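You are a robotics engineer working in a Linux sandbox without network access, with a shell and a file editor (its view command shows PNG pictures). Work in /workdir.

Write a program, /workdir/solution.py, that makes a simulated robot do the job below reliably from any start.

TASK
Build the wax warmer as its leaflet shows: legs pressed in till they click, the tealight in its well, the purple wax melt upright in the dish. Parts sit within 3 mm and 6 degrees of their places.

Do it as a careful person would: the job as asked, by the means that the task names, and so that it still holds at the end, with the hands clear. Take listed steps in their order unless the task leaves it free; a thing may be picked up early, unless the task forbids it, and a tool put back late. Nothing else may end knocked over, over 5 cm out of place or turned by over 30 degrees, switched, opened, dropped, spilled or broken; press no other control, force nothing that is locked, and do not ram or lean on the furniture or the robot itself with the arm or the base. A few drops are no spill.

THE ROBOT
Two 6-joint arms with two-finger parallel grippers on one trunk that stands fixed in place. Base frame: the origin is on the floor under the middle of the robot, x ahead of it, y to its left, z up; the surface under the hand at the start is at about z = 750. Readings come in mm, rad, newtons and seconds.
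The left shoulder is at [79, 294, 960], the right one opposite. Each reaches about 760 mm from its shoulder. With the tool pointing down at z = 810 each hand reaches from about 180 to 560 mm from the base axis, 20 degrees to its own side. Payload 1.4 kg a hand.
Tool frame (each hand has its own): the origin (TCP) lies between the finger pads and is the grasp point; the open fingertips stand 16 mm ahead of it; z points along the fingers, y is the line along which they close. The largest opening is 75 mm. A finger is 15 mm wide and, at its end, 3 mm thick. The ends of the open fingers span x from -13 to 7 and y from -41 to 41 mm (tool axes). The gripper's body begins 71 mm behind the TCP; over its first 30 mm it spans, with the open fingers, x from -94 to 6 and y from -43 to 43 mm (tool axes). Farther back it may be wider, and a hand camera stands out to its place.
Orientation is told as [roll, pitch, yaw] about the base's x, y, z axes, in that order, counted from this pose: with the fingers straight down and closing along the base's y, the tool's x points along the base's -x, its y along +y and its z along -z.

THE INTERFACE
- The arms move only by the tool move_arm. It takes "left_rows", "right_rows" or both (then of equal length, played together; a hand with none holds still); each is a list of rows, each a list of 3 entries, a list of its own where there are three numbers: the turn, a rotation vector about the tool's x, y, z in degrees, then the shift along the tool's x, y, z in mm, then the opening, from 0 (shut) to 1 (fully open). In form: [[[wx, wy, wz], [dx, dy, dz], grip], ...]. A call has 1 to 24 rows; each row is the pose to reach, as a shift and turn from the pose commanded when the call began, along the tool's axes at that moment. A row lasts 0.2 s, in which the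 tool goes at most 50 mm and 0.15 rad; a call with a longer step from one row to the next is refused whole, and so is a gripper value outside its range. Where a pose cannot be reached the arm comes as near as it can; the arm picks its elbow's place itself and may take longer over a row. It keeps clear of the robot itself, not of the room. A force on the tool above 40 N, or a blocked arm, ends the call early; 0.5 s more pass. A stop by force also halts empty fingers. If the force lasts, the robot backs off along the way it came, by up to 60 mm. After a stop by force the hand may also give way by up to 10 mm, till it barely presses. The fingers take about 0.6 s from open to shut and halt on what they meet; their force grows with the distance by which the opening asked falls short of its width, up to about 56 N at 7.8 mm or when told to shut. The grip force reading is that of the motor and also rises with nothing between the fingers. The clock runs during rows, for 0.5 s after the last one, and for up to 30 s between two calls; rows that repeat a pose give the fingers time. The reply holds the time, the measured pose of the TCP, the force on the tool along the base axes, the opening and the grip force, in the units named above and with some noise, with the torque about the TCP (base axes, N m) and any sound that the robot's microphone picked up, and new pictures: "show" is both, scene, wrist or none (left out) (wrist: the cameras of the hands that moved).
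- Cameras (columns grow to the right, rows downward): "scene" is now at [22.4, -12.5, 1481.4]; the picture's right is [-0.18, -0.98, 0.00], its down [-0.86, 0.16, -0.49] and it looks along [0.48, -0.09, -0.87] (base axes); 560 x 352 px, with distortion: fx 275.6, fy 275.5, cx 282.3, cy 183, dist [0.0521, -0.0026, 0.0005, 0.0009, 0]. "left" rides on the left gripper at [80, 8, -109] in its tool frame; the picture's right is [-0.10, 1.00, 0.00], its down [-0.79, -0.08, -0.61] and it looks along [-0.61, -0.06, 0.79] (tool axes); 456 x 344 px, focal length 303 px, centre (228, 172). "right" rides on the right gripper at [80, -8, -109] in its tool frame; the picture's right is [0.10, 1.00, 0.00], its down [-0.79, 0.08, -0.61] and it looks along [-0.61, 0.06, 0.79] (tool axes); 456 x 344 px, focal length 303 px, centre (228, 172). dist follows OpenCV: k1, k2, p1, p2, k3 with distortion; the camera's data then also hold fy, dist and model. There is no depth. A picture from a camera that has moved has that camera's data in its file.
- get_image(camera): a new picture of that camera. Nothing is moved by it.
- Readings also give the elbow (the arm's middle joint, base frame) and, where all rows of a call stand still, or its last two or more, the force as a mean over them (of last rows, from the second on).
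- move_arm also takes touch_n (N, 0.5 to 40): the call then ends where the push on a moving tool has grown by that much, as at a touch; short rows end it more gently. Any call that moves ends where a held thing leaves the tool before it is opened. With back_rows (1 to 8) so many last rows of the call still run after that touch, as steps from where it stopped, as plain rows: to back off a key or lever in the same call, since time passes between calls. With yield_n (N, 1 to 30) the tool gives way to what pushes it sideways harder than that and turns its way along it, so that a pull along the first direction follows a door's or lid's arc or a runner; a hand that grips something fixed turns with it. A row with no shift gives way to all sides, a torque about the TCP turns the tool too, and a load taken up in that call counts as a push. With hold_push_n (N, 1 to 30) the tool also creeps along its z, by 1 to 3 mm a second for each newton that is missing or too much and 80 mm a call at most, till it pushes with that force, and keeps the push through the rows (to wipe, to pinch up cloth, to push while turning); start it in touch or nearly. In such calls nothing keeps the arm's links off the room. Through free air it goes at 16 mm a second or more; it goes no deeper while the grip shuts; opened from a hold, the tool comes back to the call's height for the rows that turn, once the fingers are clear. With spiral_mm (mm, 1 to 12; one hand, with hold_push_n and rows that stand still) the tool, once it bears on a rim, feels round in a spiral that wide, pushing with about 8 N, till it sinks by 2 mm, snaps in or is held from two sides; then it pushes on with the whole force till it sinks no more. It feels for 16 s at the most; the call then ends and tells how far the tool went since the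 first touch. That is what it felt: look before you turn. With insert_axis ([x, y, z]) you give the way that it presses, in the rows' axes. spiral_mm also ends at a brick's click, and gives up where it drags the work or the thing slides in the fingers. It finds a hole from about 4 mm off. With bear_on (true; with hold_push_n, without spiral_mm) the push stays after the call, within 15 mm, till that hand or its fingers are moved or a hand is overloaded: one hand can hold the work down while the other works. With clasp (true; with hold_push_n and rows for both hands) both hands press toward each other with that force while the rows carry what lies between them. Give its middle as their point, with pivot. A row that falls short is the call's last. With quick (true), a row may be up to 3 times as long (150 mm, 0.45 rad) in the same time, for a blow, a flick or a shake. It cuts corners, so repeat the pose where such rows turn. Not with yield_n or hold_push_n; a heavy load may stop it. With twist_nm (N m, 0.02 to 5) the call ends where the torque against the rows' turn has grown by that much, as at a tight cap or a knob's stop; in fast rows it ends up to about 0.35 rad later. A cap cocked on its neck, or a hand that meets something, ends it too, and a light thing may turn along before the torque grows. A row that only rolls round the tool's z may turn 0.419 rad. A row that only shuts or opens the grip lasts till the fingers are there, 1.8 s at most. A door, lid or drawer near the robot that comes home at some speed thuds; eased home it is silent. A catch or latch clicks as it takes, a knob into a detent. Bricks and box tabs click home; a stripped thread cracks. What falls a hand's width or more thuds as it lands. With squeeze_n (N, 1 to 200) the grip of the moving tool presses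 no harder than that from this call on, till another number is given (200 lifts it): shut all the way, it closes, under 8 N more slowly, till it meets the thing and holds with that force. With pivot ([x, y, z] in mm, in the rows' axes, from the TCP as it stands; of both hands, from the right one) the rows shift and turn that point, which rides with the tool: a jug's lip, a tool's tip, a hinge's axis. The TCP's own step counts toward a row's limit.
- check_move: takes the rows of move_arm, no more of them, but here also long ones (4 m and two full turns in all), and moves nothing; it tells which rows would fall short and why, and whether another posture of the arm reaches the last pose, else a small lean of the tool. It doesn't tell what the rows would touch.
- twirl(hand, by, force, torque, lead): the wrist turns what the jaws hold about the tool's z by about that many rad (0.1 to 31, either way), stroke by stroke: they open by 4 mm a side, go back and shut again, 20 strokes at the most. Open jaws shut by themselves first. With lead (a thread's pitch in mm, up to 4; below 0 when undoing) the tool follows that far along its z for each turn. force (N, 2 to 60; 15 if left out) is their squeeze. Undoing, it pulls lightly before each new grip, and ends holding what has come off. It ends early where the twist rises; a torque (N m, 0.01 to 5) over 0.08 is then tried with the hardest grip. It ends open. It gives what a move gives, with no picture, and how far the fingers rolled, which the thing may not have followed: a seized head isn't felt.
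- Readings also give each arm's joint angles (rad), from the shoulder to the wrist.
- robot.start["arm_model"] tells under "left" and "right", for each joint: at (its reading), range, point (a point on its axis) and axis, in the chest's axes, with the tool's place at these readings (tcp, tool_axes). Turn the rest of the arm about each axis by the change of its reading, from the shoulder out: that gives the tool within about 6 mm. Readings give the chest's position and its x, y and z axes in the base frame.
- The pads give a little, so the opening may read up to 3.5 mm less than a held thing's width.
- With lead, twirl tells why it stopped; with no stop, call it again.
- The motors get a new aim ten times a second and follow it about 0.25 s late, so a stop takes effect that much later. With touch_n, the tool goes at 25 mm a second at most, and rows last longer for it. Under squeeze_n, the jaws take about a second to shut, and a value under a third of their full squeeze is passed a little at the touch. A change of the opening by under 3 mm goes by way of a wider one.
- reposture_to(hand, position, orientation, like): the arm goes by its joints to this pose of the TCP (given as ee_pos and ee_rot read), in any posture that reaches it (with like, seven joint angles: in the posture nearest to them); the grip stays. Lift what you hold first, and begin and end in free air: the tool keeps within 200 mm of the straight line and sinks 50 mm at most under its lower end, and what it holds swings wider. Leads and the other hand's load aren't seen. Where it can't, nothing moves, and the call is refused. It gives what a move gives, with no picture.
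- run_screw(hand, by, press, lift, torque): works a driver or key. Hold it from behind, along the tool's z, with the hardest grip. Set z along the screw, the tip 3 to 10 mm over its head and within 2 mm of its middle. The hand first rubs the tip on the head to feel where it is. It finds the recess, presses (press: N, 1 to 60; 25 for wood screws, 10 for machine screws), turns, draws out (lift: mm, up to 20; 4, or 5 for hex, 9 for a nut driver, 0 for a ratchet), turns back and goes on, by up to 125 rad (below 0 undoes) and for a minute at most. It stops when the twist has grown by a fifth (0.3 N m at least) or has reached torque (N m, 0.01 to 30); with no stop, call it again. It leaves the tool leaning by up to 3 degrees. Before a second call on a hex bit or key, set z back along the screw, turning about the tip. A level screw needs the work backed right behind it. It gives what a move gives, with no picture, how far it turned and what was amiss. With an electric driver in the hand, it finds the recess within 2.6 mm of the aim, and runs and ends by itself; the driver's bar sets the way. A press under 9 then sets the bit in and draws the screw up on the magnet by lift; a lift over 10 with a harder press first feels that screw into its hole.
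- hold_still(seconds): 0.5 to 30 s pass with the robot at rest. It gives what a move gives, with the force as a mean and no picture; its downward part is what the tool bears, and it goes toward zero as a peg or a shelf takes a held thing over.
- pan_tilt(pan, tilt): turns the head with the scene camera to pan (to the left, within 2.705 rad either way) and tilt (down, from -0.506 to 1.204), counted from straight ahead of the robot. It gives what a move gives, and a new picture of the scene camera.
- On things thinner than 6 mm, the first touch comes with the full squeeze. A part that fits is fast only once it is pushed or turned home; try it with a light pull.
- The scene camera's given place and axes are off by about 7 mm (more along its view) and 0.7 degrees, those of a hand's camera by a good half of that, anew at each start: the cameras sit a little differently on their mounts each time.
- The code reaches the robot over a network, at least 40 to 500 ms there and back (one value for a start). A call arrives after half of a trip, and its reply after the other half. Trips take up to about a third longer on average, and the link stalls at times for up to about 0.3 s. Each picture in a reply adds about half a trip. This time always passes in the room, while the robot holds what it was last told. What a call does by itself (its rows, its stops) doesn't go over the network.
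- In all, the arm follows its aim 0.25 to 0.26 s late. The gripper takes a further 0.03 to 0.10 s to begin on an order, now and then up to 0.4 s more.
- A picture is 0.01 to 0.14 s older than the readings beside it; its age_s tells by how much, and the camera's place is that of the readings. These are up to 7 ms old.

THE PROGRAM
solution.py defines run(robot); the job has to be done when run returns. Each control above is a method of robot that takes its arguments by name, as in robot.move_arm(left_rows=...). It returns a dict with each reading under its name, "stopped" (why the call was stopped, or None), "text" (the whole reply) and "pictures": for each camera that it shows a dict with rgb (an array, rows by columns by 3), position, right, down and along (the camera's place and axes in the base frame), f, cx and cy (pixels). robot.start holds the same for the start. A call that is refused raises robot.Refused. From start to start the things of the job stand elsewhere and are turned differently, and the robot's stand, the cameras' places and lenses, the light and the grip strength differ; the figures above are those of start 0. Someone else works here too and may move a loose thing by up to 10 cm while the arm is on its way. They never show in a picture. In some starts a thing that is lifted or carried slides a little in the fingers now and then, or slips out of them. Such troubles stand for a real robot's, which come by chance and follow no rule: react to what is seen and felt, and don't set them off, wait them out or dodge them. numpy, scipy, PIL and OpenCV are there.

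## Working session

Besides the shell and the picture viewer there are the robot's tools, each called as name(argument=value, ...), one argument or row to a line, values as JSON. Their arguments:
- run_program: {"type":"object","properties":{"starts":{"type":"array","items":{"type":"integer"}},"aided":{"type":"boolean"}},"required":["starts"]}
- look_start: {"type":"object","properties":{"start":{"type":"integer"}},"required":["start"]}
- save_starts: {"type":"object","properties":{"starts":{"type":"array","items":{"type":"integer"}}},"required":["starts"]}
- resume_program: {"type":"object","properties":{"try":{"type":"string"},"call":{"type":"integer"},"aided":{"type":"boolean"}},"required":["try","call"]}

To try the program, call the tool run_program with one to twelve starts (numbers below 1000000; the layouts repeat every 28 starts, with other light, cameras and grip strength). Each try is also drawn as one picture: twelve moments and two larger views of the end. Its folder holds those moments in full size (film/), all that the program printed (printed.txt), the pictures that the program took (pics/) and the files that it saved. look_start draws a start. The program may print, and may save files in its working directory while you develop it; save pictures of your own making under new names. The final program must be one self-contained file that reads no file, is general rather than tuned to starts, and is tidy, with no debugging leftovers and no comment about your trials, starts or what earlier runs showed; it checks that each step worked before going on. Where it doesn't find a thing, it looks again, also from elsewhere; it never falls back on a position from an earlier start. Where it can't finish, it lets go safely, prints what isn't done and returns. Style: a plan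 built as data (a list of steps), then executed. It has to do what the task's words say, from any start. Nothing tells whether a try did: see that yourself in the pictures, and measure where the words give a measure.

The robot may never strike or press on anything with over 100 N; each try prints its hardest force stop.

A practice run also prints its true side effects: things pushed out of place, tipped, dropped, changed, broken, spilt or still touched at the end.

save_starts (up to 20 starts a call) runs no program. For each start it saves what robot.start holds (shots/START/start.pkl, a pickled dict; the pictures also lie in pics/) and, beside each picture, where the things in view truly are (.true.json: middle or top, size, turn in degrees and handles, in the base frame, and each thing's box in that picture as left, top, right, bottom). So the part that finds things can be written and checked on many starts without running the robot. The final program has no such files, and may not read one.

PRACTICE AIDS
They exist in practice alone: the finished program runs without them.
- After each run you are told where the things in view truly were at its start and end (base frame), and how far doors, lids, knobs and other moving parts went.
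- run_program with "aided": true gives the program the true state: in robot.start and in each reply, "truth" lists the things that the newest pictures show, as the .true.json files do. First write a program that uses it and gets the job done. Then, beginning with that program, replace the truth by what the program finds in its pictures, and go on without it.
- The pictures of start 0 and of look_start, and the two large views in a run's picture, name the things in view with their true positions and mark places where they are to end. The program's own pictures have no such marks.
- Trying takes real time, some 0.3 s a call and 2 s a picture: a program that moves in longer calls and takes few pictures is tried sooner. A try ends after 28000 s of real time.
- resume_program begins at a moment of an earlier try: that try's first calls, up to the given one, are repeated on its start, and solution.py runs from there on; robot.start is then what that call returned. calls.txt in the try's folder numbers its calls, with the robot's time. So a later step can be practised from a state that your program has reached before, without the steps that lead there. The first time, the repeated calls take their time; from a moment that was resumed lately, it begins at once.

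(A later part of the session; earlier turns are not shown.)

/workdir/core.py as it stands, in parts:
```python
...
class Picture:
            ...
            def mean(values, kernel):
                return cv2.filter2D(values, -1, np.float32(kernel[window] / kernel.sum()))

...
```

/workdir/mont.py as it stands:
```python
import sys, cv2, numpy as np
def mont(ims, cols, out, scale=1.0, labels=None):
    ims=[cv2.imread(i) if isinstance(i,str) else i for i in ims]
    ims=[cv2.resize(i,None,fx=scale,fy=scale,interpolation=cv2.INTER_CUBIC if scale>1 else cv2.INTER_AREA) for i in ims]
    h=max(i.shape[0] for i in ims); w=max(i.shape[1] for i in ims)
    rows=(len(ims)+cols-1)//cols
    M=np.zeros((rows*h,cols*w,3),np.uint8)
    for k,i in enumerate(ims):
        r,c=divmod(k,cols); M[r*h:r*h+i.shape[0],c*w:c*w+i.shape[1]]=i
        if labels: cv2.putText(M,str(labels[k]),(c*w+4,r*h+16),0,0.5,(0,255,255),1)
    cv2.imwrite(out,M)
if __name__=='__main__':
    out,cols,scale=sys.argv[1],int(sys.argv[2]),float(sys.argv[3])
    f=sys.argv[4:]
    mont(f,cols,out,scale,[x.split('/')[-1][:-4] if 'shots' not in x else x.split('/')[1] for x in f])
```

```bash
cd /workdir && cat src/h_job.py
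```

```text
# ---------------------------------------------------------------- the job

# The part goes to `seat` in the support's axes (in the room's, with no support), sinking `depth` from where it
# could first touch. It is pushed there with `push` newtons, or with none just set down; one that `clicks` is then
# pressed home.
Step = namedtuple('Step', 'name part support seat depth push clicks', defaults=[False])

PRESSES = (9, 12, 17, 23, 30)
ATTEMPTS = 8
PATIENCE = 2                       # looks that miss a held part before it is put down to be found anew


def seat_at(x, y, z):
    return frame(position=(x, y, z))


def pooled(part, costs):
    """Costs by arm and kind of hold, with the spins that come to the same for the part along an axis of their own."""
    return costs.reshape(*costs.shape[:2], 3 if part.shape.keyed else len(SPINS), -1)


class Job(Scene):
    def __init__(self, robot):
        super().__init__(robot)
        self.mounted, self.tried = [], []

    def plan(self):
        return [Step('tealight in its well', self.tealight, self.base, seat_at(0, 0, 17), 5, 3),
                Step('first leg pressed in', None, self.base, None, 11, 6, True),
                Step('second leg pressed in', None, self.base, None, 11, 6, True),
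                Step('third leg pressed in', None, self.base, None, 11, 6, True),
                Step('ring on the legs', self.ring, self.base, seat_at(0, 0, 97), 12, 2),
                Step('dish in the ring', self.dish, self.ring, seat_at(0, 0, -6), 6, 0),
                Step('melt in the dish', self.melt, self.dish, seat_at(0, 0, 5), 21, 0)]

    def complete(self, step):
        """Fill in which leg goes next and into which hole: the nearest leg into the farthest free hole."""
        if step.part is not None:
            return step
        away = lambda T: np.linalg.norm(T[:2, 3])
        leg = min((leg for leg in self.legs if leg not in self.mounted),
                  key=lambda leg: (leg.known and leg.parent is self.block, away(leg.pose())))
        holes = self.vacant(self.base, [seat_at(*hole, 11) for hole in HOLES], leg)
        return step._replace(part=leg, seat=max(holes, key=lambda hole: away(self.base.pose() @ hole)))

    def vacant(self, support, holes, leg):
        taken = [other.relative() for other in self.legs if other is not leg and other.parent is support]
        return [hole for hole in holes if all(np.linalg.norm((T - hole)[:2, 3]) > 20 for T in taken)]

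    def seat_pose(self, step):
        T = step.seat if step.support is None else step.support.pose() @ step.seat
        if step.support in (self.ring, self.dish):
            T[:2, 3] = (T[:2, 3] + self.base.pose()[:2, 3]) / 2
        return T

    def offset(self, step):
        return (step.part.pose() - self.seat_pose(step))[:3, 3]

    def entered(self, step):
        """Whether a leg is far enough in its hole to stick there."""
        offset = self.offset(step)
        return step.clicks and offset[2] < step.depth - 2.5 and np.linalg.norm(offset[:2]) < 3 and self.upright(step)

    def upright(self, step):
        return tilt_of(invert(self.seat_pose(step)) @ step.part.pose()) < 5 * DEG

    def seated(self, step, tolerance):
        place = step.part.pose()[:3, 3]
        off_axis = max(np.linalg.norm((place - thing.pose()[:3, 3])[:2]) for thing in (step.support, self.base))
        return off_axis < tolerance and abs(self.offset(step)[2]) < 2.5 and self.upright(step)

    # choosing a grasp

    def stops(self, part):
        """Lists of places to put a part down and take it anew: its block, else on the table, upright at best.

        A part that cannot be turned all the way is let go leaning, and tips the rest by itself.
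        """
        shape, spots = part.shape, []
        if shape is LEG:
            yield [Step('leg put back', part, self.block, slot, 11, 2) for slot in self.vacant(self.block, SLOTS, part)]
        grid = self.corner() + list(product(range(-330, -130, 20), range(0, 640, 20), [10]))
        free = np.min([thing.distance(grid) for thing in self.things() if thing is not part], 0)
        merits = np.minimum(free, 110) - 0.1 * np.linalg.norm(grid - part.middle(), axis=1) - 0.15 * abs(grid[:, 0] - 380)
        for i in np.argsort(-merits):
            if free[i] > max(shape.radius, shape.height / 2) + 12 and len(spots) < 4:
                if all(np.linalg.norm(grid[i] - spot) > 110 for spot in spots):
                    spots.append(grid[i])
        for (tilt, height), lean in product(shape.rests[:2], (0, 12, 25)):
            middle = TABLE + height * np.cos(lean * DEG) + shape.radius * np.sin(lean * DEG)
            headings = np.arange(0, 360 if tilt + lean else 1, 30) * DEG
            yield [Step(f'{shape.name} put down', part, None, shape.lying(heading, tilt + lean, [*spot[:2], middle]), 4, 0)
                   for spot, heading in product(spots, headings)]

    def grasp_costs(self, part, T, holds, kinds, width=None):
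        """The cost of each hold of some kinds, with each arm, for a part at T."""
        slack = 0.5 if tilt_of(T) < 0.1 else 5.0
        costs = np.full((2, *holds.shape[:2]), np.inf)
        for side, arm in enumerate(self.arms):
            costs[side, kinds] = self.room(arm).hold_costs(part, T @ holds[kinds], width or opening_for(part.shape, T), slack)
        return pooled(part, costs)

    def carry_costs(self, step, arm):
        """The cost of bringing the held part to a seat, for each spin of it."""
        spins = SPINS[::12] if step.part.shape.keyed and step.support else SPINS
        hands = self.seat_pose(step) @ spins @ invert(step.part.relative())
        return self.room(arm).hold_costs(step.part, hands, arm.width + 8, 3.0), hands

    def next_move(self, step):
        """The arm and hold for the part, and where it goes with them: to its seat, or to a stop on the way.

        The hold is None for a part that is in a hand already, and so is the arm for one that no hand can take.
        """
        part, (holds, pitches) = step.part, hold_poses(step.part.shape.grip)
        carrier = part.parent if isinstance(part.parent, Arm) else None
        if carrier and self.entered(step):
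            return carrier, None, step
        if carrier and carrier.unseen < PATIENCE and self.carry_costs(step, carrier)[0].min() < np.inf:
            return carrier, None, step
        usable = (pitches >= -65) & (pitches <= 10)
        goal = self.grasp_costs(part, self.seat_pose(step), holds, usable, part.shape.grip.width + 8).min(2)
        goal += (0.7 * abs(pitches + 24) + 1.5 * np.maximum(-pitches - 35, 0) + 0.5 * holds[:, 0, 2, 3])[:, None]

        def onward(stop):
            """The cost of the way to a stop, and of going on from there unless the part is left to tip."""
            T, cost = self.seat_pose(stop), 0
            if stop.support or any(abs(tilt * DEG - tilt_of(T)) < 0.01 for tilt, _ in part.shape.rests):
                cost = (self.grasp_costs(part, T, holds, usable).min(2) + goal).min()
            return min(cost, 500) + 0.15 * np.linalg.norm(T[:3, 3] - part.middle())

        if carrier:
            return carrier, None, self.put_down(carrier, onward)
        picks = self.grasp_costs(part, part.pose(), holds, np.ones(len(holds), bool)) + self.repeats(part, holds)
        possible = np.isfinite(picks).any((0, 2, 3))
        for moves in chain([[step]], self.stops(part)) if possible.any() else ():
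            arrivals = [goal if move is step else self.grasp_costs(part, self.seat_pose(move), holds, possible).min(2)
                        + onward(move) for move in moves]
            totals = np.array([picks + arrival[:, :, None] for arrival in arrivals]).reshape(-1, 2, *holds.shape[:2])
            if np.isfinite(totals).any():
                move, side, kind, spin = np.unravel_index(totals.argmin(), totals.shape)
                self.tried.append((part, side, (part.pose() @ holds[kind, spin])[:3, :3]))
                return self.arms[side], holds[kind, spin], moves[move]
        return None, None, step

    def repeats(self, part, holds):
        """An added cost for holds like those that were tried on the part before."""
        costs, turns = np.zeros((2, *holds.shape[:2])), (part.pose() @ holds)[..., :3, :3]
        for old, side, R in self.tried:
            costs[side] += 15 * (old is part) * ((turns * R).sum((-1, -2)) > 2.9)
        return pooled(part, costs)

    def put_down(self, arm, onward=lambda stop: 0):
        """The best stop for the part that an arm holds."""
        for stops in self.stops(arm.held):
            costs = [self.carry_costs(stop, arm)[0].min() + onward(stop) for stop in stops]
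            if np.isfinite(costs).any():
                return stops[np.argmin(costs)]
        raise Mishap(f'cannot put the {arm.held.shape.name} down')

    # taking a part

    def pick(self, part, arm, hold):
        grip, planned = part.shape.grip, part.pose()
        opening = opening_for(part.shape, planned)
        tip_gap = self.room(arm).grip_gaps(arm.reach(planned @ hold), opening, part)[1]
        hand = lambda gap: raised(part.pose() @ hold, gap + max(0.7 - tip_gap, 0))

        def check():
            if self.look([arm], [part])[1] or np.linalg.norm((part.pose() - planned)[:3, 3]) > 15:
                self.disturb(part)
                part.lost = True
                raise Mishap(f'the {part.shape.name} is not where it was')

        arm.set_opening(opening)
        self.travel(arm, above(arm, hand(0), 85))
        in_view = np.interp(np.pi - tilt_of(hand(0)), np.array([25, 35, 55]) * DEG, (85, 62, 45))
        if in_view < 80:
            arm.feel(arm.line(hand(in_view)), 20.0)
        check()
        arm.feel(arm.line(hand(33)), 20.0)
        check()
        arm.settle(hand(20), ANCHOR, 1.0)
        check()
        for _ in range(3):
            arm.feel(arm.line(hand(0)), 6.0)
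            check()
            if np.linalg.norm((arm.pose() - hand(0))[:3, 3]) < 3.5:
                break
        arm.set_opening(0, squeeze_n=grip.squeeze)
        self.disturb(part)
        if not grip.width - 6 < arm.width < grip.width + 3:
            part.lost = True
            raise Mishap(f'the fingers missed the {part.shape.name}')
        self.take_hold(arm, part)

    def take_hold(self, arm, part):
        """The part now rides with the hand, centred and squared by the fingers."""
        T, offset = invert(arm.pose()) @ part.pose(), part.shape.grip.offset
        along = apply(invert(T), ANCHOR)[2] * UP
        R = rotation(np.cross(T[:3, 2], unit(T[:3, 2] * [1, 0, 1]))) @ T[:3, :3]
        point = apply(T, along)
        point[1] = np.sign(point[1]) * offset
        part.put(arm, frame(R, point - R @ along), np.zeros(6))
        askew = 0.03 if offset else 0.008
        part.loosen([askew, 0.025, askew, 1.2, 0.5, 1.2], arm.pose())
        arm.held, arm.unseen = part, 0
        self.belief.fade(arm.drift, 0.8, DRIFT)

    def check_hold(self, arm, landmarks=(), watched=False, sunk=False):
        """See that the part is still in the fingers, and how, and that one of some landmarks is in its place.

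        A part that is sunk in its seat need not show, nor one that is being put down because it did not.
        """
        part, missed = arm.held, []
        if arm.holds():
            part.loosen([0.002, 0.01, 0.003, 0.25, 0.05, 0.6], arm.grip_axes())
            missed = self.look([arm, self.other(arm)][:1 + watched], [*landmarks, part])[1]
        if not arm.holds():
            raise Mishap(f'the {part.shape.name} slipped out of the fingers')
        if landmarks and all(thing in missed for thing in landmarks):
            self.in_doubt = True
            raise Mishap(f'the {landmarks[0].shape.name} is not where it was')
        arm.unseen = arm.unseen + 1 if part in missed and not sunk else 0
        if 0 < arm.unseen <= PATIENCE:
            part.loosen([0.03, 0.2, 0.03, 3, 0.3, 5], arm.grip_axes())
            raise Mishap(f'cannot make out the {part.shape.name} in the fingers')

    # freeing a part that has come to lie too close to something

    def shove_ways(self, part):
        """Pairs of a way to come at the part and a stroke to push it by, the best first."""
        hull, ways = apply(part.pose(), part.shape.hull), []
        others = [thing for thing in self.things() if thing is not part]

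        def room(points):
            front = points[:, 0].min() - self.table()[0, 0] - 40
            return min(front, self.edge_gap(points), *(thing.distance(points).min() for thing in others))

        for turn, veer, length in product(np.arange(0, 360, 15) * DEG, np.array([0, 25, -25]) * DEG, (70, 30)):
            way = rz(bearing_of(part.pose()) + turn)[:, 0]
            stroke = length * rz(veer) @ way
            now, *later = [room(hull + share * stroke) for share in (0, 0.15, 0.35, 0.65, 1)]
            if min(later) > min(now, 10) - 1.5:
                rolling = abs(np.sin(turn)) * np.sin(tilt_of(part.pose()))
                far = min(np.linalg.norm(part.middle() + stroke - arm.shoulder) for arm in self.arms)
                ways.append((5 * abs(veer) + 20 * rolling + 0.3 * max(far, 480) - min(later[-1], 30), way, stroke))
        return [way[1:] for way in sorted(ways, key=lambda way: way[0])]

    def shove_plan(self, part):
        """The arm that can push the part into the open with shut fingers, and the poses of its hand."""
        middle, steps, rooms = part.middle(), np.arange(70.0), [self.room(arm) for arm in self.arms]
        turns = np.array(list(product((-40, -20, 0, 20, 40), (0, 20, 35, 48, 60), (0, 45, -45, 90, -90)))) * DEG
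        for way, stroke in self.shove_ways(part):
            reach = steps[part.distance(middle - steps[:, None] * way) < 2].max(initial=0)
            path, best = (0 * way, 9 * way, 9 * way + stroke / 2, 9 * way + stroke), (np.inf, None)
            for room, (turn, pitch, spin), aside in product(rooms, turns, (0, 4, -4)):
                R = rz(room.arm.heading_to(middle) + turn) @ ry(-pitch) @ rz(spin) @ TOOL_DOWN
                tip = middle - (reach + 14) * way + aside * np.cross(UP, way)
                tip[2] = max(middle[2] - 6, TABLE + 2.5) + abs(R[2, :2]) @ [7.3, 2.5]
                hands = [frame(R, tip + shift - R @ TIP_CORNERS.mean(0)) for shift in path]
                cost = 80 * abs(R[:, 0] @ way) + 4 * abs(aside)
                for hand in hands:
                    if cost < best[0]:
                        cost += room.pose_cost(None if hand is hands[0] else part, raised(hand, 4), 0, -0.5)
                best = min(best, (cost, (room.arm, hands)), key=lambda plan: plan[0])
            if best[1]:
                return best[1]
        part.lost = True
        raise Mishap(f'no hand can get at the {part.shape.name}')

    def shove(self, part):
        (arm, hands), planned = self.shove_plan(part), part.middle()
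        arm.set_opening(0)
        self.travel(arm, above(arm, hands[0], 85))
        for gap in (35, 15, 0):
            self.look([arm], [part])
            shift = (part.middle() - planned) * [1, 1, 0]
            arm.feel(arm.line(shifted(hands[0], shift + gap * UP)), 10.0)
        self.disturb(part)
        part.put(None, shifted(part.pose(), (hands[-1] - hands[1])[:3, 3]), np.zeros(6), lost=True)
        arm.feel([arm.reach(shifted(hand, shift)) for hand in hands[1:]], 3.0)
        self.rise(arm, 70)

    # placing a part

    def place(self, step, arm):
        if not self.entered(step):
            self.carry(step, arm)
        if step.support is None:
            arm.feel(arm.line(self.hand_pose(step, 2)), 8.0)
            step.part.lost = True
            return self.release(arm, None)
        watched = self.watch(step, arm)
        landmarks = [self.block] if step.support is self.block else [self.base] + [self.ring] * (self.ring in self.mounted)

        def check():
            sunk = step.part.shape is not LEG and self.offset(step)[2] < step.depth / 2
            self.check_hold(arm, landmarks, watched, sunk)

        def centre(gap, stride):
            """Bring the part to a height over its seat, until it is in line with it or has caught on an edge."""
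            if abs(self.offset(step)[2] - gap - 7) > 4:
                arm.feel(arm.line(self.hand_pose(step, gap + 7)), stride)
            for _ in range(3):
                arm.settle(self.hand_pose(step, gap), step.part.relative()[:3, 3])
                check()
                offset = self.offset(step)
                if np.linalg.norm(offset[:2]) < 0.8 or (gap < 1 and offset[2] > 4):
                    return

        check()
        for attempt in range(5):
            if attempt and step.part.shape.keyed:
                step.part.loosen([0, 0, 0.2, 0, 0, 0])
            if not self.entered(step):
                centre(step.depth + 3, 12.0)
            if not step.push:
                centre(0.7, 5.0)
            elif self.sink(step, arm) and step.clicks:
                self.mounted.append(step.part)
                return self.release(arm, step.support)
            else:
                check()
            if not step.clicks and self.offset(step)[2] < (max(step.depth / 2, 3) if step.push else 4):
                return self.release(arm, step.support)
        raise Mishap(f'the {step.part.shape.name} does not go into its place')

    def lift(self, arm):
        """Lift the held part clear of what it stands on or in, further if it slides in the fingers."""
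        clear = arm.held.middle()[2] + 22
        for _ in range(3):
            if arm.held.middle()[2] < clear and self.room(arm).clearance(arm.joints(), arm.width) < 20:
                arm.fly(arm.line(raised(arm.pose(), 32)), 12.0)
                self.check_hold(arm)

    def carry(self, step, arm):
        """Take the part low over the table, so that it cannot fall far, and up only next to a high seat."""
        self.lift(arm)
        costs, hands = self.carry_costs(step, arm)
        if costs.min() == np.inf:
            raise Mishap(f'cannot bring the {step.part.shape.name} to its place as it is held')
        hand, offset = hands[costs.argmin()], self.offset(step)
        aside = BASE.radius + step.part.shape.radius + 35
        if offset[2] < -30 and np.linalg.norm(offset[:2]) > aside:
            near = shifted(hand, aside * unit(offset * [1, 1, 0]))
            stages = [above(arm, near, height) for height in (offset[2] + 20, step.depth + 40)]
            if all(q is not None and self.room(arm).clearance(q, arm.width) > 20 for q in stages):
                for q in stages:
                    self.travel(arm, q)
        self.travel(arm, above(arm, hand, step.depth + 40))
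        self.check_hold(arm)
        arm.feel(arm.line(self.hand_pose(step, step.depth + 20)), 12.0)

    def hand_pose(self, step, gap):
        """The pose of the hand that holds the part squarely over its seat."""
        seat = self.seat_pose(step)
        spin = yaw_of(invert(seat) @ step.part.pose())
        if step.part.shape.keyed and step.support:
            spin -= wrap(spin, 120 * DEG)
        return raised(seat @ frame(rz(spin)) @ invert(step.part.relative()), gap)

    def watch(self, step, arm):
        """Bring the free hand's camera to where it sees the seat from the side."""
        watcher, seat, height = self.other(arm), self.seat_pose(step), step.part.shape.height
        target = apply(seat, 12 * UP)
        turn = wrap(heading_of(arm.pose()) - watcher.sign * 75 * DEG - watcher.heading_to(target))
        must_see = apply(seat, [(0, 0, z) for z in (height if height < 30 else 14, 28, 40)])
        return self.face(watcher, target, turn, -20, 245, must_see)

    def sink(self, step, arm):
        """Lower the part straight into its seat, push it, and ease off. Tells whether it clicked."""
        level, foot = raised(arm.pose(), -self.offset(step)[2]), step.part.relative()[:3, 3]
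        short = lambda: max(self.offset(step)[2], 0)
        clicks = self.link.clicks
        if not self.entered(step):
            arm.follow(arm.line(raised(level, step.depth - 5 if step.clicks else -1)), 3.0)
        arm.press(raised(level, max(short() - 3, -1)), foot, step.push)
        for force in PRESSES if step.clicks else ():
            if self.link.clicks > clicks or (force > 9 and short() > step.depth - 2):
                break
            arm.press(raised(level, max(short() - 2, 0)), foot, force)
        arm.press(raised(level, short() - 1), foot, 0)
        return self.link.clicks > clicks

    def release(self, arm, support):
        part, arm.held = arm.held, None
        part.attach(support)
        arm.set_opening(min(part.shape.grip.width + (5 if support is self.dish else 14), FULL_OPENING))
        top = part.middle()[2] + part.shape.height / 2
        arm.fly(arm.line(raised(arm.pose(), 14)), 6.0)
        self.rise(arm, max(top + 40 - arm.pose()[2, 3], 15))

    def verify(self, step, arm):
        """Look at the part now that it is let go."""
        part = step.part
        if part in self.mounted:
            return part.put(step.support, step.seat, [0.01, 0.01, 0, 0.3, 0.3, 0.3])
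        part.loosen([0.03, 0.03, 0.03, 1.0, 1.0, 1.0])
        if step.support in (self.ring, self.dish):
            step.support.loosen([0, 0, 0, 0.8, 0.8, 0])
        if self.look([arm, self.other(arm)], [part])[1]:
            part.lost = True
            raise Mishap(f'cannot see the {part.shape.name} where it was put')

    def accept(self, step):
        """The part sits in its place; there it lies flat."""
        T = invert(step.support.pose()) @ step.part.pose()
        step.part.put(step.support, frame(rz(yaw_of(T)), (*T[:2, 3], step.seat[2, 3])), [0.003, 0.003, 0.01, 0.5, 0.5, 0.3])
        self.mounted.append(step.part)

    # the whole

    def homes(self, step):
        """The supports and seats that the part of a step may be found in."""
        if step.clicks:
            return [(self.block, slot) for slot in self.vacant(self.block, SLOTS, step.part)] + [(self.base, step.seat)]
        return [(self.rest, seat_at(0, 0, 14))] * (step.part is self.ring) + [(step.support, step.seat)]

    def mount(self, step):
        if self.in_doubt or not any(arm.held for arm in self.arms):
            self.survey([self.base])
            self.inspect(self.base)
        step = self.complete(step)
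        part = step.part
        for _ in range(8):
            if part in self.mounted:
                return
            if not part.known:
                self.find(part, self.homes(step))
            if not isinstance(part.parent, Arm):
                tries = sum(old is part for old, _, _ in self.tried)
                if not step.clicks and self.seated(step, min(2.0 + 0.25 * tries, 3.0)):
                    return self.accept(step)
                self.park()
                self.inspect(part)
            arm, hold, move = self.next_move(step)
            if arm is None:
                self.shove(part)
                continue
            if hold is not None:
                self.pick(part, arm, hold)
            self.place(move, arm)
            if part.known:
                self.verify(move, arm)
        raise Mishap(f'the {part.shape.name} does not sit in its place')

    def prepare(self):
        self.survey(self.untouched)
        self.calibrate()

    def back_off(self):
        """Take the hands straight up from whatever they were at; a leg that sticks in the base stays there."""
        for arm in self.arms:
            part = arm.held
            if part and not arm.holds():
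                part.attach(None)
                part.lost, arm.held = True, None
            elif part and part.shape is LEG and self.base.distance(apply(part.pose(), 2 * UP)) < 0:
                self.release(arm, self.base)
            if arm.grip == 0 and not arm.held:
                arm.set_opening(min(arm.width + 14, FULL_OPENING))
            if self.room(arm).clearance(arm.joints(), arm.width) < 25 or arm.pose()[2, 3] < TABLE + 150:
                self.rise(arm, 70)

    def persist(self, action, *arguments):
        """Try something until it works; the last mishap is passed on."""
        for attempt in range(ATTEMPTS):
            try:
                if attempt:
                    self.back_off()
                return action(*arguments)
            except SETBACKS as mishap:
                if attempt == ATTEMPTS - 1:
                    raise
                print(f'{mishap}; trying again')

    def withdraw(self):
        """Put down whatever is held, and take the hands away."""
        for arm in self.arms:
            if arm.held:
                self.place(self.put_down(arm), arm)
        self.park()

    def build(self):
        steps = self.plan()
        try:
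            for arm in self.arms:
                Picture(self.link.robot.start['pictures'][arm.side], arm.camera, []).fit(arm)
            self.persist(self.prepare)
            for step in steps:
                self.persist(self.mount, step)
        except SETBACKS as mishap:
            print(f'giving up: {mishap}')
            print('not done: ' + '; '.join(step.name for step in steps[len(self.mounted):]))
        try:
            self.back_off()
            self.persist(self.withdraw)
        except SETBACKS as mishap:
            print(f'the hands are not clear: {mishap}')


def run(robot):
    Job(robot).build()
```

```bash
cd /workdir && ls runs | tail -12; ls runs/040_start96 runs/040_start96/pics | head -60; cat show.py | head -60; cat dev/survey1.py
```

```text
036_start70
036_start71
036_start72
036_start73
040_start118
040_start124
040_start129
040_start144
040_start34
040_start73
040_start96
040_start99
runs/040_start96:
calls.txt
dbg.txt
film
film.png
pics
printed.txt
rec.pkl
solution.py

runs/040_start96/pics:
000_left.json
000_left.png
000_right.json
000_right.png
000_scene.json
000_scene.png
006_scene.json
006_scene.png
007_scene.json
007_scene.png
008_scene.json
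008_scene.png
009_scene.json
009_scene.png
010_scene.json
010_scene.png
011_scene.json
011_scene.png
012_scene.json
012_scene.png
014_left.json
014_left.png
018_left.json
018_left.png
022_right.json
022_right.png
026_right.json
026_right.png
030_scene.json
030_scene.png
031_scene.json
031_scene.png
032_scene.json
032_scene.png
033_scene.json
033_scene.png
034_scene.json
034_scene.png
035_scene.json
035_scene.png
036_scene.json
036_scene.png
037_scene.json
037_scene.png
041_scene.json
041_scene.png
042_scene.json
042_scene.png
043_scene.json
# usage: show.py run scale cols n1 n2 ... [raw]   draws the fitted points on recorded pictures
import sys,pickle,glob,cv2,numpy as np
from mont import mont
run=sorted(glob.glob(f'/workdir/runs/{sys.argv[1]}*'))[-1]; k=float(sys.argv[2]); cols=int(sys.argv[3])
REC,NOTES=pickle.load(open(run+'/rec.pkl','rb')); ims=[]; raw='raw' in sys.argv; lab=[]
for a in sys.argv[4:]:
    if a=='raw': continue
    n,*crop=a.split(':'); n=int(n); r=REC[n][2]; c=list(r['pictures'].values())[0]
    im=cv2.imdecode(np.frombuffer(c['rgb'],np.uint8),1)[...,::-1].copy()
    if 'dist' in c:
        K=np.array([[c['f'],0,c['cx']],[0,c['fy'],c['cy']],[0,0,1]]); im=cv2.undistort(im,K,np.array(c['dist']))
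    im=cv2.resize(im,None,fx=k,fy=k,interpolation=cv2.INTER_CUBIC)
    for m,name,marks in NOTES:
        if m==n and not raw:
            for px,good,ok in marks:
                for p,g in zip(px,good): cv2.circle(im,tuple((p*k).astype(int)),1,((0,255,0) if g else (0,0,255)) if ok else (255,0,255),-1)
    if crop: x0,y0,x1,y1=[int(int(v)*k) for v in crop[0].split(',')]; im=im[y0:y1,x0:x1]
    elif 'dist' not in c: im=im[:int(275*k)]
    ims.append(im); lab.append(n)
mont(ims,cols,'/workdir/v/a.png',1,lab)
# first survey of recorded runs with the current code
import sys,pickle,glob,cv2,numpy as np,re
sys.path.insert(0,'/workdir'); import solution as S
for d in sorted(sum((glob.glob(f'/workdir/runs/{p}*') for p in sys.argv[1:]),[])):
    R,_=pickle.load(open(d+'/rec.pkl','rb'))
    i=[k for k,(n,kw,r) in enumerate(R) if n=='get_image'][0]
    for k in (0,i):
        for c in R[k][2]['pictures'].values(): c['rgb']=cv2.imdecode(np.frombuffer(c['rgb'],np.uint8),1)
    class F: start=R[0][2]; Refused=KeyError
    job=S.Job(F); data=R[i][2]['pictures']['scene']; job.head.local=S.camera_pose(data)
    p=S.Picture(data,job.head,[]); ok=[job.locate(p,t) for t in job.untouched]
    print(d.split('/')[-1], ' '.join(x for x in p.log if x[0]=='['), '' if all(ok) else ok, 'G %.2f'%p.table_colour[2])
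```

```bash
cd /workdir && python3 show.py 040_start96 1.6 2 5 9 22 19 raw
```

```text
(no output)
```

View /workdir/v/a.png

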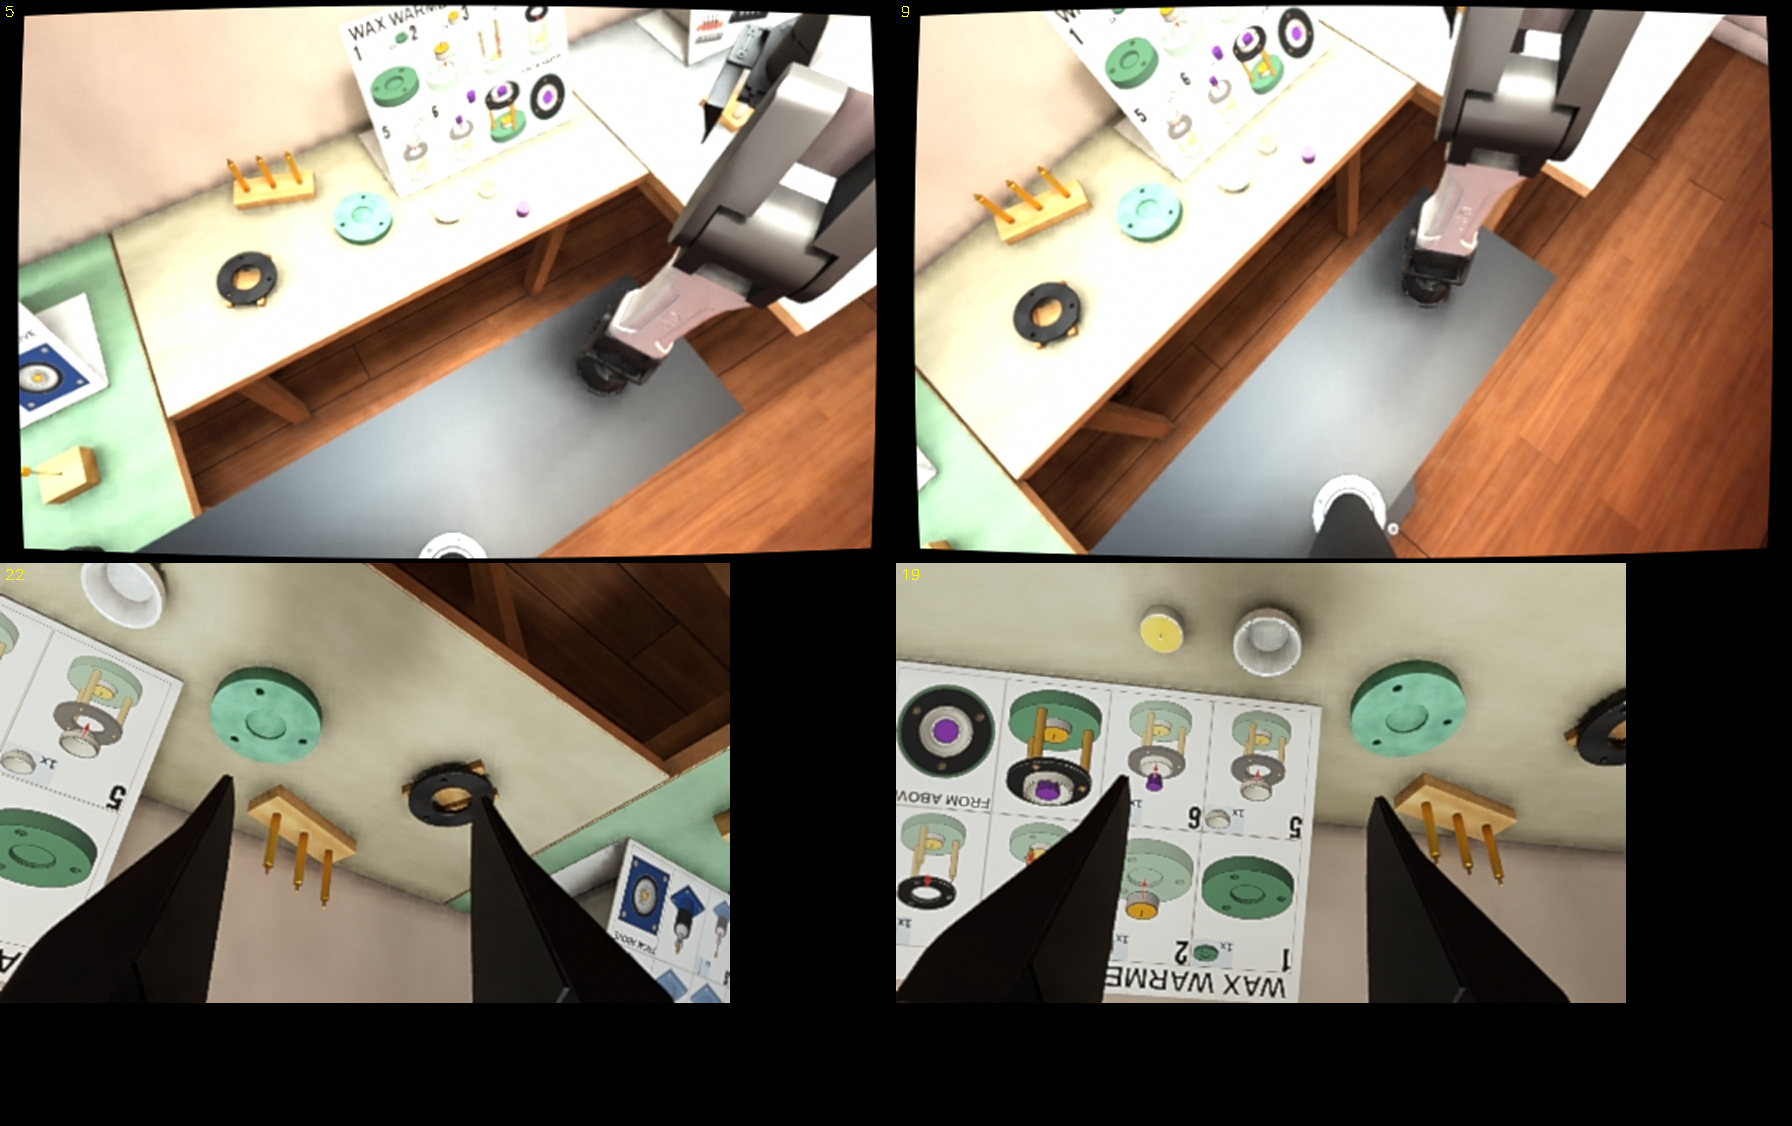

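```bash
cd /workdir && python3 - <<'E'
import cv2,numpy as np
from mont import mont
fs=['000_scene','006_scene','008_scene','012_scene','014_left','018_left']
ims=[cv2.imread(f'runs/040_start96/pics/{f}.png') for f in fs]
for f,i in zip(fs,ims): print(f,i.mean(),np.median(i),(i.min(2)>250).mean())
mont(ims,3,'v/a.png',1,fs)
E
cat dev/replay.py; cat dev/tail.py
```

```text
000_scene 173.60845170454544 194.0 0.14273538961038962
006_scene 174.9987740124459 195.0 0.16746144480519481
008_scene 169.93117390422077 192.0 0.20295251623376623
012_scene 185.75054281655844 212.0 0.19259334415584414
014_left 122.23656373249014 143.0 7.012443900448796e-05
018_left 110.68870911532707 118.0 3.824969400244798e-05
# replay.py RUN upto [python statements]: runs solution.py on the recorded replies; log in /tmp/dbg.txt
import sys,pickle,glob,cv2,numpy as np,os
sys.path.insert(0,'/workdir'); import solution as S
R,_=pickle.load(open(sorted(glob.glob(f'/workdir/runs/{sys.argv[1]}*'))[-1]+'/rec.pkl','rb'))
for n,kw,r in R:
    if isinstance(r,dict):
        for c in r['pictures'].values(): c['rgb']=cv2.imdecode(np.frombuffer(c['rgb'],np.uint8),1)
class End(BaseException): pass
class Fake:
    class Refused(Exception): pass
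    start=R[0][2]; i=0
    def __getattr__(s,name):
        def f(**kw):
            s.i+=1
            if s.i>int(sys.argv[2]) or s.i>=len(R) or R[s.i][0]!=name: print('end at',s.i,name); raise End
            if isinstance(R[s.i][2],str): raise s.Refused(R[s.i][2])
            return R[s.i][2]
        return f
if len(sys.argv)>3: exec(sys.argv[3],S.__dict__)
os.chdir('/tmp')
try: S.run(Fake())
except End: S.finish()


# ======== development hooks (not part of the final program)
import pickle, time, traceback, zlib
DBG = []; REC = []; DRAW = {}
def say(*a): DBG.append(' '.join(str(x) for x in a))
np.set_printoptions(suppress=True, precision=1, linewidth=200)
class Spy:
    def __init__(s, robot): s.r = robot; s.start = robot.start; s.Refused = robot.Refused; REC.append(('start', None, robot.start))
    def __getattr__(s, name):
        def f(**kw):
            try: r = getattr(s.r, name)(**kw)
            except s.r.Refused as e:
                REC.append((name, kw, str(e))); say('REFUSED', name, e); raise
            REC.append((name, kw, r))
            extra = [x for x in r['text'].split('\n') if x and not x.startswith(('left_', 'right_', 'chest', 'head', 'time', 'left joints', 'right joints', 'picture', 'truth', 'stops so far', 'stopped in'))]
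            if name == 'move_arm':
                side = 'left' if 'left_rows' in kw else 'right'
                say(f'  #{len(REC)-1} {side[0]} n{len(kw[side+"_rows"])} p', np.array(r[side+'_ee_pos']), 'F', np.round(r[side+'_force']).astype(int), 'w', r[side+'_gripper_width'], r['stopped'] or '', extra or '')
            elif extra and extra != ['taken']: say('  #', len(REC)-1, name, extra)
            return r
        return f
JOB = [None]; STEP = [None]; FOCUS = []; INR = [0]
def hook(cls, name, before=None, after=None):
    old = getattr(cls, name)
    def new(self, *a, **k):
        c = before(self, *a, **k) if before else None
        r = old(self, *a, **k)
        if after: after(self, r, c, *a, **k)
        return r
    setattr(cls, name, new)
def nm(b): return b.side if isinstance(b, Arm) else b.shape.name
class Note:
    def __init__(s, p): s.n, s.name, s.log, s.marks = p.n, p.name, p.log, p.marks
    def __str__(s): return f'  pic #{s.n} {s.name} ' + ' '.join(s.log)
def _pic(self, r, c, *a, **k):
    self.n = len(REC)-1; self.name = a[1].parent.side[0] if a[1].parent else 's'; self.log = []; self.marks = []
    DBG.append(Note(self))
hook(Picture, '__init__', after=_pic)
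def _snd(self, r, c, *a, **k):
    lag = self.command-self.reading
    if abs(lag).max() > 0.025: DBG[-1] = str(DBG[-1]) + ' lag ' + str(np.round(1000*lag).astype(int))
hook(Arm, 'send', after=_snd)
def _fit0(self, body, *a, **k):
    return invert(self.camera.pose()) @ body.pose()
def _fit(self, r, c, body, *a, **k):
    if not r or INR[0]: return
    o = self.outline(body)
    if len(o.pixels) < 5: return
    off, found = self.find_edges(o, o.pixels, 2)
    good = found & (abs(off) < 1.1); sure = o.sure; d = np.linalg.norm((invert(self.camera.pose()) @ body.pose() - c)[:3, 3])
    if not FOCUS or body in FOCUS: self.log.append(f'{nm(body)[:5]}{"" if r > 0 else "!"}({len(off)} {100*good[sure].mean() if sure.any() else 0:.0f} d{d:.1f})')
    self.marks.append((o.pixels, good, r > 0))
hook(Picture, 'fit', _fit0, _fit)
_weigh = weigh
def weigh(pictures, body, guesses):
    cs = [_fit0(p, body) for p in pictures]; INR[0] = 1; lost = body.lost
    r = _weigh(pictures, body, guesses); INR[0] = 0
    for p, c in zip(pictures, cs): _fit(p, r or -1, c, body)
    if lost: say(f'  WEIGH {nm(body)} merit {r:.1f} middle', body.middle(), 'tilt %.0f' % (tilt_of(body.pose())/DEG), 'dir %.0f' % (np.arctan2(body.pose()[1, 2], body.pose()[0, 2])/DEG), 'on', body.parent and nm(body.parent), f'cpu {time.process_time():.0f}')
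    return r
hook(Picture, 'search', after=lambda self, r, c, mark, *a, **k: self.log.append(f'[{mark.colour} {r[0][0]:.2f} {r[1][0]:.2f}]'))
for _n in ('survey', 'calibrate', 'pick', 'place', 'release', 'find', 'back_off'):
    hook(Job, _n, lambda self, *a, _n=_n, **k: say(_n, f'cpu {time.process_time():.0f}'))
hook(Job, 'identify', lambda self, part, spot, homes: say('identify at', spot[:3, 3], round(yaw_of(spot)/DEG)))
def _look(self, r, c, arms, focus=()):
    FOCUS.clear(); st = STEP[0]
    for th in focus:
        if st and th is st.part and (isinstance(th.parent, Arm) or th.parent is st.support):
            o = invert(self.seat_pose(st)) @ th.pose()
            say('  =', 'off', self.offset(st), 'tilt %.1f' % (tilt_of(o)/DEG), *(('yaw %.1f' % wrap(yaw_of(o)/DEG, 120),) if th is self.ring else ()), *(('in hand', th.relative()[:3, 3], '%.1f' % (np.arctan2(th.relative()[0, 2], -th.relative()[2, 2])/DEG)) if isinstance(th.parent, Arm) else ()))
hook(Job, 'look', lambda self, arms, focus=(): FOCUS.__setitem__(slice(None), focus), after=_look)
def _nm(self, g, c, step):
    if g[0] is None: say('GRASP none'); return
    if g[1] is None: say('GRASP held', g[2].name, self.seat_pose(g[2])[:3, 3]); return
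    H = step.part.pose() @ g[1]
    say('GRASP', g[2].name, g[0].side, 'pitch', round(np.arctan2(g[1][2, 0], -g[1][2, 2])/DEG * -1), 'h %.0f' % g[1][2, 3], 'head', round(heading_of(H)/DEG), 'q', np.round(g[0].inverse(H), 1), 'to', self.seat_pose(g[2])[:3, 3], f'cpu {time.process_time():.0f}')
hook(Job, 'next_move', after=_nm)
hook(Job, 'shove_plan', after=lambda self, r, c, part: say('GRASP shove', r[0].side, r[1][0][:3, 3], r[1][3][:3, 3], 'tilt %.0f head %.0f' % (180-tilt_of(r[1][0])/DEG, heading_of(r[1][0])/DEG), f'cpu {time.process_time():.0f}'))
hook(Job, 'place', lambda self, step, arm: STEP.__setitem__(0, step))
hook(Job, '__init__', lambda self, *a: JOB.__setitem__(0, self))
_mi = Mishap.__init__
def _m(self, *a): say('MISHAP', *a); _mi(self, *a)
Mishap.__init__ = _m
INJECT = []
def _tip(job, part, tilts):
    """Put a part on the table at the given tilts, one after the other, and forget where it is."""
    holds, pitches = hold_poses(part.shape.grip)
    for tilt, middle in tilts:
        for attempt in range(4):
            try:
                if attempt: job.back_off()
                job.survey([job.base])
                homes = [(job.block, s) for s in job.vacant(job.block, SLOTS, part)] if part.shape is LEG else []
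                if not part.known: job.find(part, homes)
                if isinstance(part.parent, Arm):
                    arm = part.parent; job.place(job.put_down(arm), arm); part.lost = True; job.find(part, homes)
                job.park(); job.inspect(part)
                spots = []
                for s in [st for sts in job.stops(part) for st in sts if st.support is None][:4]: spots.append(s.seat[:2, 3])
                moves = [Step('tip', part, None, part.shape.lying(h*DEG, tilt, [*sp, TABLE + middle]), 4, 0) for sp in spots[:3] for h in range(0, 360 if tilt else 1, 30)]
                picks = job.grasp_costs(part, part.pose(), holds, np.ones(len(holds), bool)); possible = np.isfinite(picks).any((0, 2, 3))
                totals = np.array([picks + job.grasp_costs(part, job.seat_pose(m), holds, possible).min(2)[:, :, None] for m in moves]).reshape(-1, 2, *holds.shape[:2])
                if not np.isfinite(totals).any(): say('INJECT impossible', nm(part), tilt); return
                m, side, kind, spin = np.unravel_index(totals.argmin(), totals.shape)
                say('INJECT', nm(part), tilt, 'pitch', pitches[kind], side)
                job.pick(part, job.arms[side], holds[kind, spin]); job.place(moves[m], job.arms[side]); part.lost = True
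                break
            except Mishap: pass
def _inject(self, r, c):
    while INJECT:
        name, tilts = INJECT.pop(0)
        part = self.legs[1] if name == 'leg' else getattr(self, name)
        _tip(self, part, tilts)
        if INJECT:
            try: self.find(part, [])
            except Mishap: pass
    say('INJECTED')
hook(Job, 'prepare', after=_inject)
SHIFT = {}
def _shift(self, step, arm):
    d = SHIFT.pop(len(self.mounted), None)
    if d is not None:
        say('INJECT base shift', d); self.base.local = frame(position=d) @ self.base.local
hook(Job, 'place', _shift)
_run = run
def finish():
    job = JOB[0]
    if job:
        for th in job.things(): say('END', nm(th), th.pose()[:3, 3], round(yaw_of(th.pose())/DEG), 'tilt %.1f' % (tilt_of(th.pose())/DEG))
    open('dbg.txt', 'w').write('\n'.join(str(x) for x in DBG) + '\n')
FORCE = []
_next = Job.next_move
def _forced(self, step):
    if step.part.shape.name in FORCE and tilt_of(step.part.pose()) > 1 and step.part.parent is None:
        FORCE.remove(step.part.shape.name); return None, None, step
    return _next(self, step)
Job.next_move = _forced
RESUME = None
def _resume(robot):
    import copy
    start = dict(robot.start); start['pictures'] = {s: robot.get_image(camera=s)['pictures'][s] for s in ('left', 'right')}
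    spy = Spy(robot); spy.start = start; REC[0] = ('start', None, start)
    job = Job(spy); count, name, last = RESUME; steps = job.plan()
    part = job.legs[0] if name == 'leg' else getattr(job, name)
    for b in [s.part for s in steps[:count]] + [part]:
        if b in job.untouched: job.untouched.remove(b)
    for arm in job.arms: Picture(start['pictures'][arm.side], arm.camera, []).fit(arm)
    job.persist(job.prepare); job.inspect(job.base)
    for s in steps[:count]:
        s = job.complete(s); s.part.put(s.support, s.seat, [0.01, 0.01, 0, .5, .5, .3]); job.mounted.append(s.part)
    if name == 'leg': part = min(job.legs, key=lambda l: np.linalg.norm(l.middle()[:2] - last[3:]))
    part.put(None, frame(position=last[:3]), np.zeros(6)); part.lost = True
    job.plan = lambda: steps[count:count + 1]; job.prepare = lambda: None
    job.build()
def run(robot):
    try: _resume(robot) if RESUME else _run(Spy(robot))
    except Exception:
        say(traceback.format_exc()); print(traceback.format_exc()[-90:])
    finish()
    for name, kw, r in REC:
        if isinstance(r, dict):
            for c in r['pictures'].values():
                if not isinstance(c['rgb'], bytes): c['rgb'] = cv2.imencode('.png', np.ascontiguousarray(c['rgb']))[1].tobytes()
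    pickle.dump((REC, [(n.n, n.name, n.marks) for n in DBG if isinstance(n, Note)]), open('rec.pkl', 'wb'))
```

View /workdir/v/a.png

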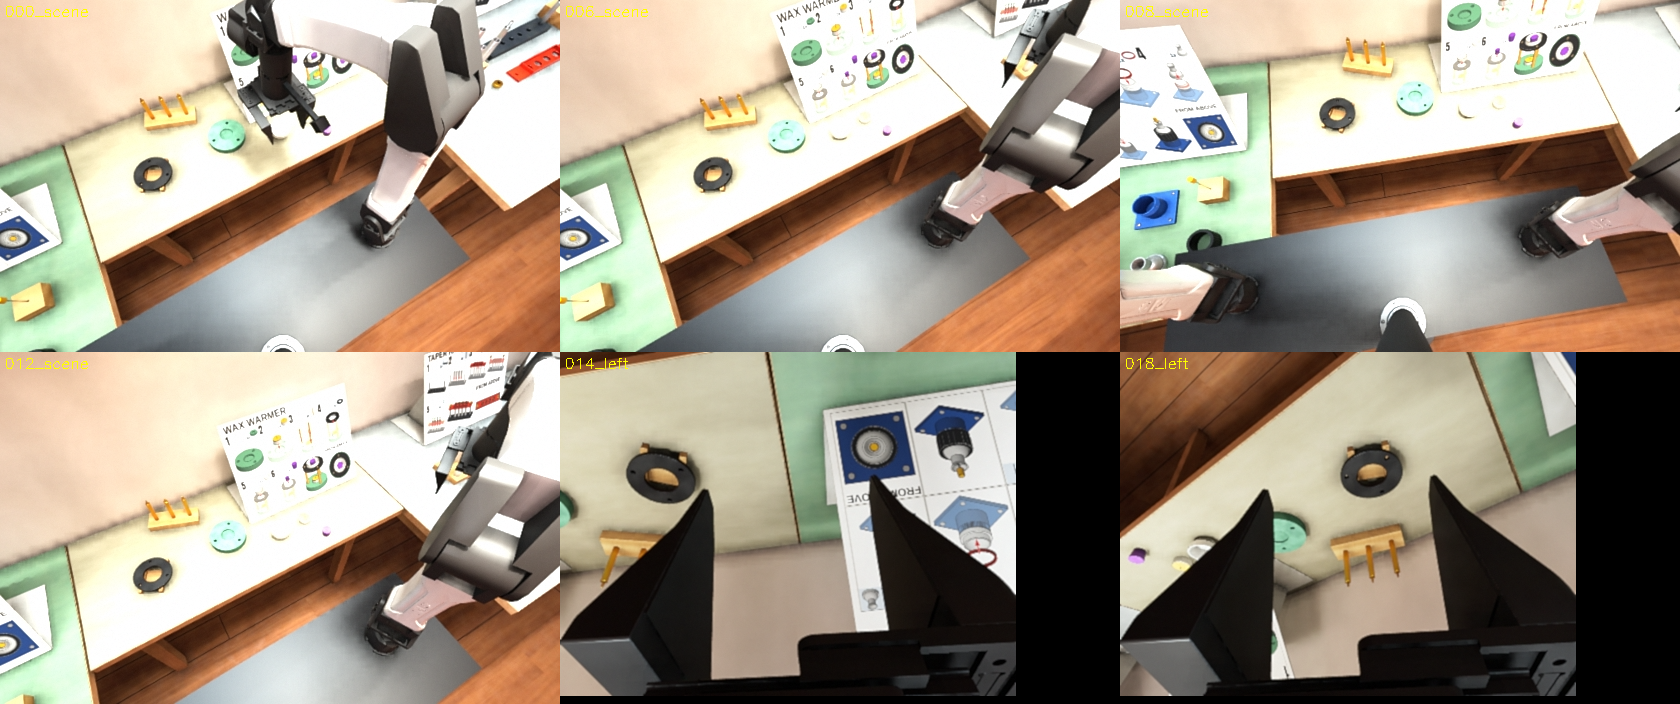

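```bash
cd /workdir && cat dev/extremes.py; python3 dev/extremes.py 2>&1 | tail -40; ls shots | tr '\n' ' '
```

```text
import sys,pickle,json,glob,numpy as np,cv2
sys.path.insert(0,'/workdir'); import core as S
np.set_printoptions(suppress=True,precision=2,linewidth=200)
R=[]
for d in sorted(glob.glob('/workdir/shots/*'),key=lambda d:int(d.split('/')[-1])):
    st=pickle.load(open(d+'/start.pkl','rb')); T={t['name']:t for t in json.load(open(d+'/pics/000_scene.true.json'))['things']}
    b=S.Belief(); head=S.Body(b,None,None,S.camera_pose(st['pictures']['scene']),[0.01]*3+[6,6,8])
    p=S.Picture(st['pictures']['scene'],head,[]); errs=[]
    for name,shape in (('beeswax tealight',S.TEALIGHT),('warmer base',S.BASE),('dish ring',S.RING),('warmer dish',S.DISH),('wax melt',S.MELT)):
        if name in T:
            c=np.array(T[name]['centre']); sc,P=p.search(shape.mark,np.array([c-60,c+60]))[0]
            if sc>0.75: errs.append(np.linalg.norm((P[:3,3]-c)[:2]))
    row=[int(d.split('/')[-1]), np.median(errs) if errs else 0, p.table_colour[2], p.table_colour[0], p.table_colour[1]]
    for cam in ('left','right'):
        g=st['pictures'][cam]['rgb'].astype(np.float32); y=g[...,1]
        row+= [np.median(y), (y>250).mean(), 1.48*np.median(abs(y-cv2.blur(y,(3,3))))]
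    R.append(row)
R=np.array(R); np.save('/tmp/ext.npy',R)
for i,n in enumerate('err tableG tableRG tableBG Lmed Lsat Lnoise Rmed Rsat Rnoise'.split(),1):
    o=np.argsort(R[:,i]); print(n,'low',[(int(R[k,0]),round(R[k,i],2)) for k in o[:4]],'median %.2f'%np.median(R[:,i]),'high',[(int(R[k,0]),round(R[k,i],2)) for k in o[-5:]])
err low [(123, np.float64(2.0)), (91, np.float64(3.0)), (114, np.float64(3.16)), (113, np.float64(3.61))] median 9.47 high [(129, np.float64(18.86)), (152, np.float64(18.87)), (119, np.float64(20.77)), (118, np.float64(21.03)), (99, np.float64(29.12))]
tableG low [(144, np.float64(4.68)), (88, np.float64(4.77)), (90, np.float64(4.82)), (125, np.float64(4.84))] median 4.97 high [(14, np.float64(5.13)), (3, np.float64(5.13)), (115, np.float64(5.21)), (70, np.float64(5.26)), (96, np.float64(5.56))]
tableRG low [(148, np.float64(-0.03)), (12, np.float64(-0.01)), (123, np.float64(-0.01)), (96, np.float64(0.0))] median 0.08 high [(1, np.float64(0.12)), (7, np.float64(0.12)), (45, np.float64(0.13)), (101, np.float64(0.14)), (114, np.float64(0.14))]
tableBG low [(147, np.float64(-0.28)), (141, np.float64(-0.28)), (114, np.float64(-0.28)), (101, np.float64(-0.28))] median -0.22 high [(154, np.float64(-0.15)), (148, np.float64(-0.15)), (6, np.float64(-0.14)), (123, np.float64(-0.12)), (96, np.float64(-0.08))]
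Lmed low [(124, np.float64(66.0)), (95, np.float64(76.0)), (115, np.float64(78.0)), (123, np.float64(78.0))] median 109.50 high [(154, np.float64(139.0)), (1, np.float64(141.0)), (117, np.float64(142.0)), (114, np.float64(153.0)), (144, np.float64(153.0))]
Lsat low [(0, np.float64(0.0)), (1, np.float64(0.0)), (6, np.float64(0.0)), (4, np.float64(0.0))] median 0.00 high [(128, np.float64(0.0)), (144, np.float64(0.0)), (13, np.float64(0.01)), (14, np.float64(0.01)), (154, np.float64(0.01))]
Lnoise low [(0, np.float64(0.82)), (6, np.float64(0.82)), (9, np.float64(0.82)), (8, np.float64(0.82))] median 0.99 high [(144, np.float64(1.15)), (42, np.float64(1.15)), (87, np.float64(1.15)), (128, np.float64(1.15)), (154, np.float64(1.32))]
Rmed low [(126, np.float64(82.0)), (3, np.float64(83.0)), (128, np.float64(83.0)), (87, np.float64(90.0))] median 125.00 high [(151, np.float64(145.0)), (120, np.float64(145.0)), (13, np.float64(146.0)), (112, np.float64(147.0)), (141, np.float64(152.0))]
Rsat low [(0, np.float64(0.0)), (1, np.float64(0.0)), (6, np.float64(0.0)), (4, np.float64(0.0))] median 0.00 high [(112, np.float64(0.01)), (151, np.float64(0.01)), (120, np.float64(0.02)), (141, np.float64(0.04)), (129, np.float64(0.04))]
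Rnoise low [(7, np.float64(0.82)), (4, np.float64(0.82)), (89, np.float64(0.82)), (45, np.float64(0.82))] median 0.99 high [(156, np.float64(1.15)), (17, np.float64(1.32)), (84, np.float64(1.32)), (129, np.float64(1.32)), (112, np.float64(1.32))]
0 1 10 100 101 11 112 113 114 115 116 117 118 119 12 120 121 122 123 124 125 126 127 128 129 13 14 140 141 142 143 144 145 146 147 148 149 15 150 151 152 153 154 155 156 157 16 17 2 3 4 40 42 43 44 45 5 6 7 70 8 84 85 86 87 88 89 9 90 91 92 93 94 95 96 97 98 99 
```

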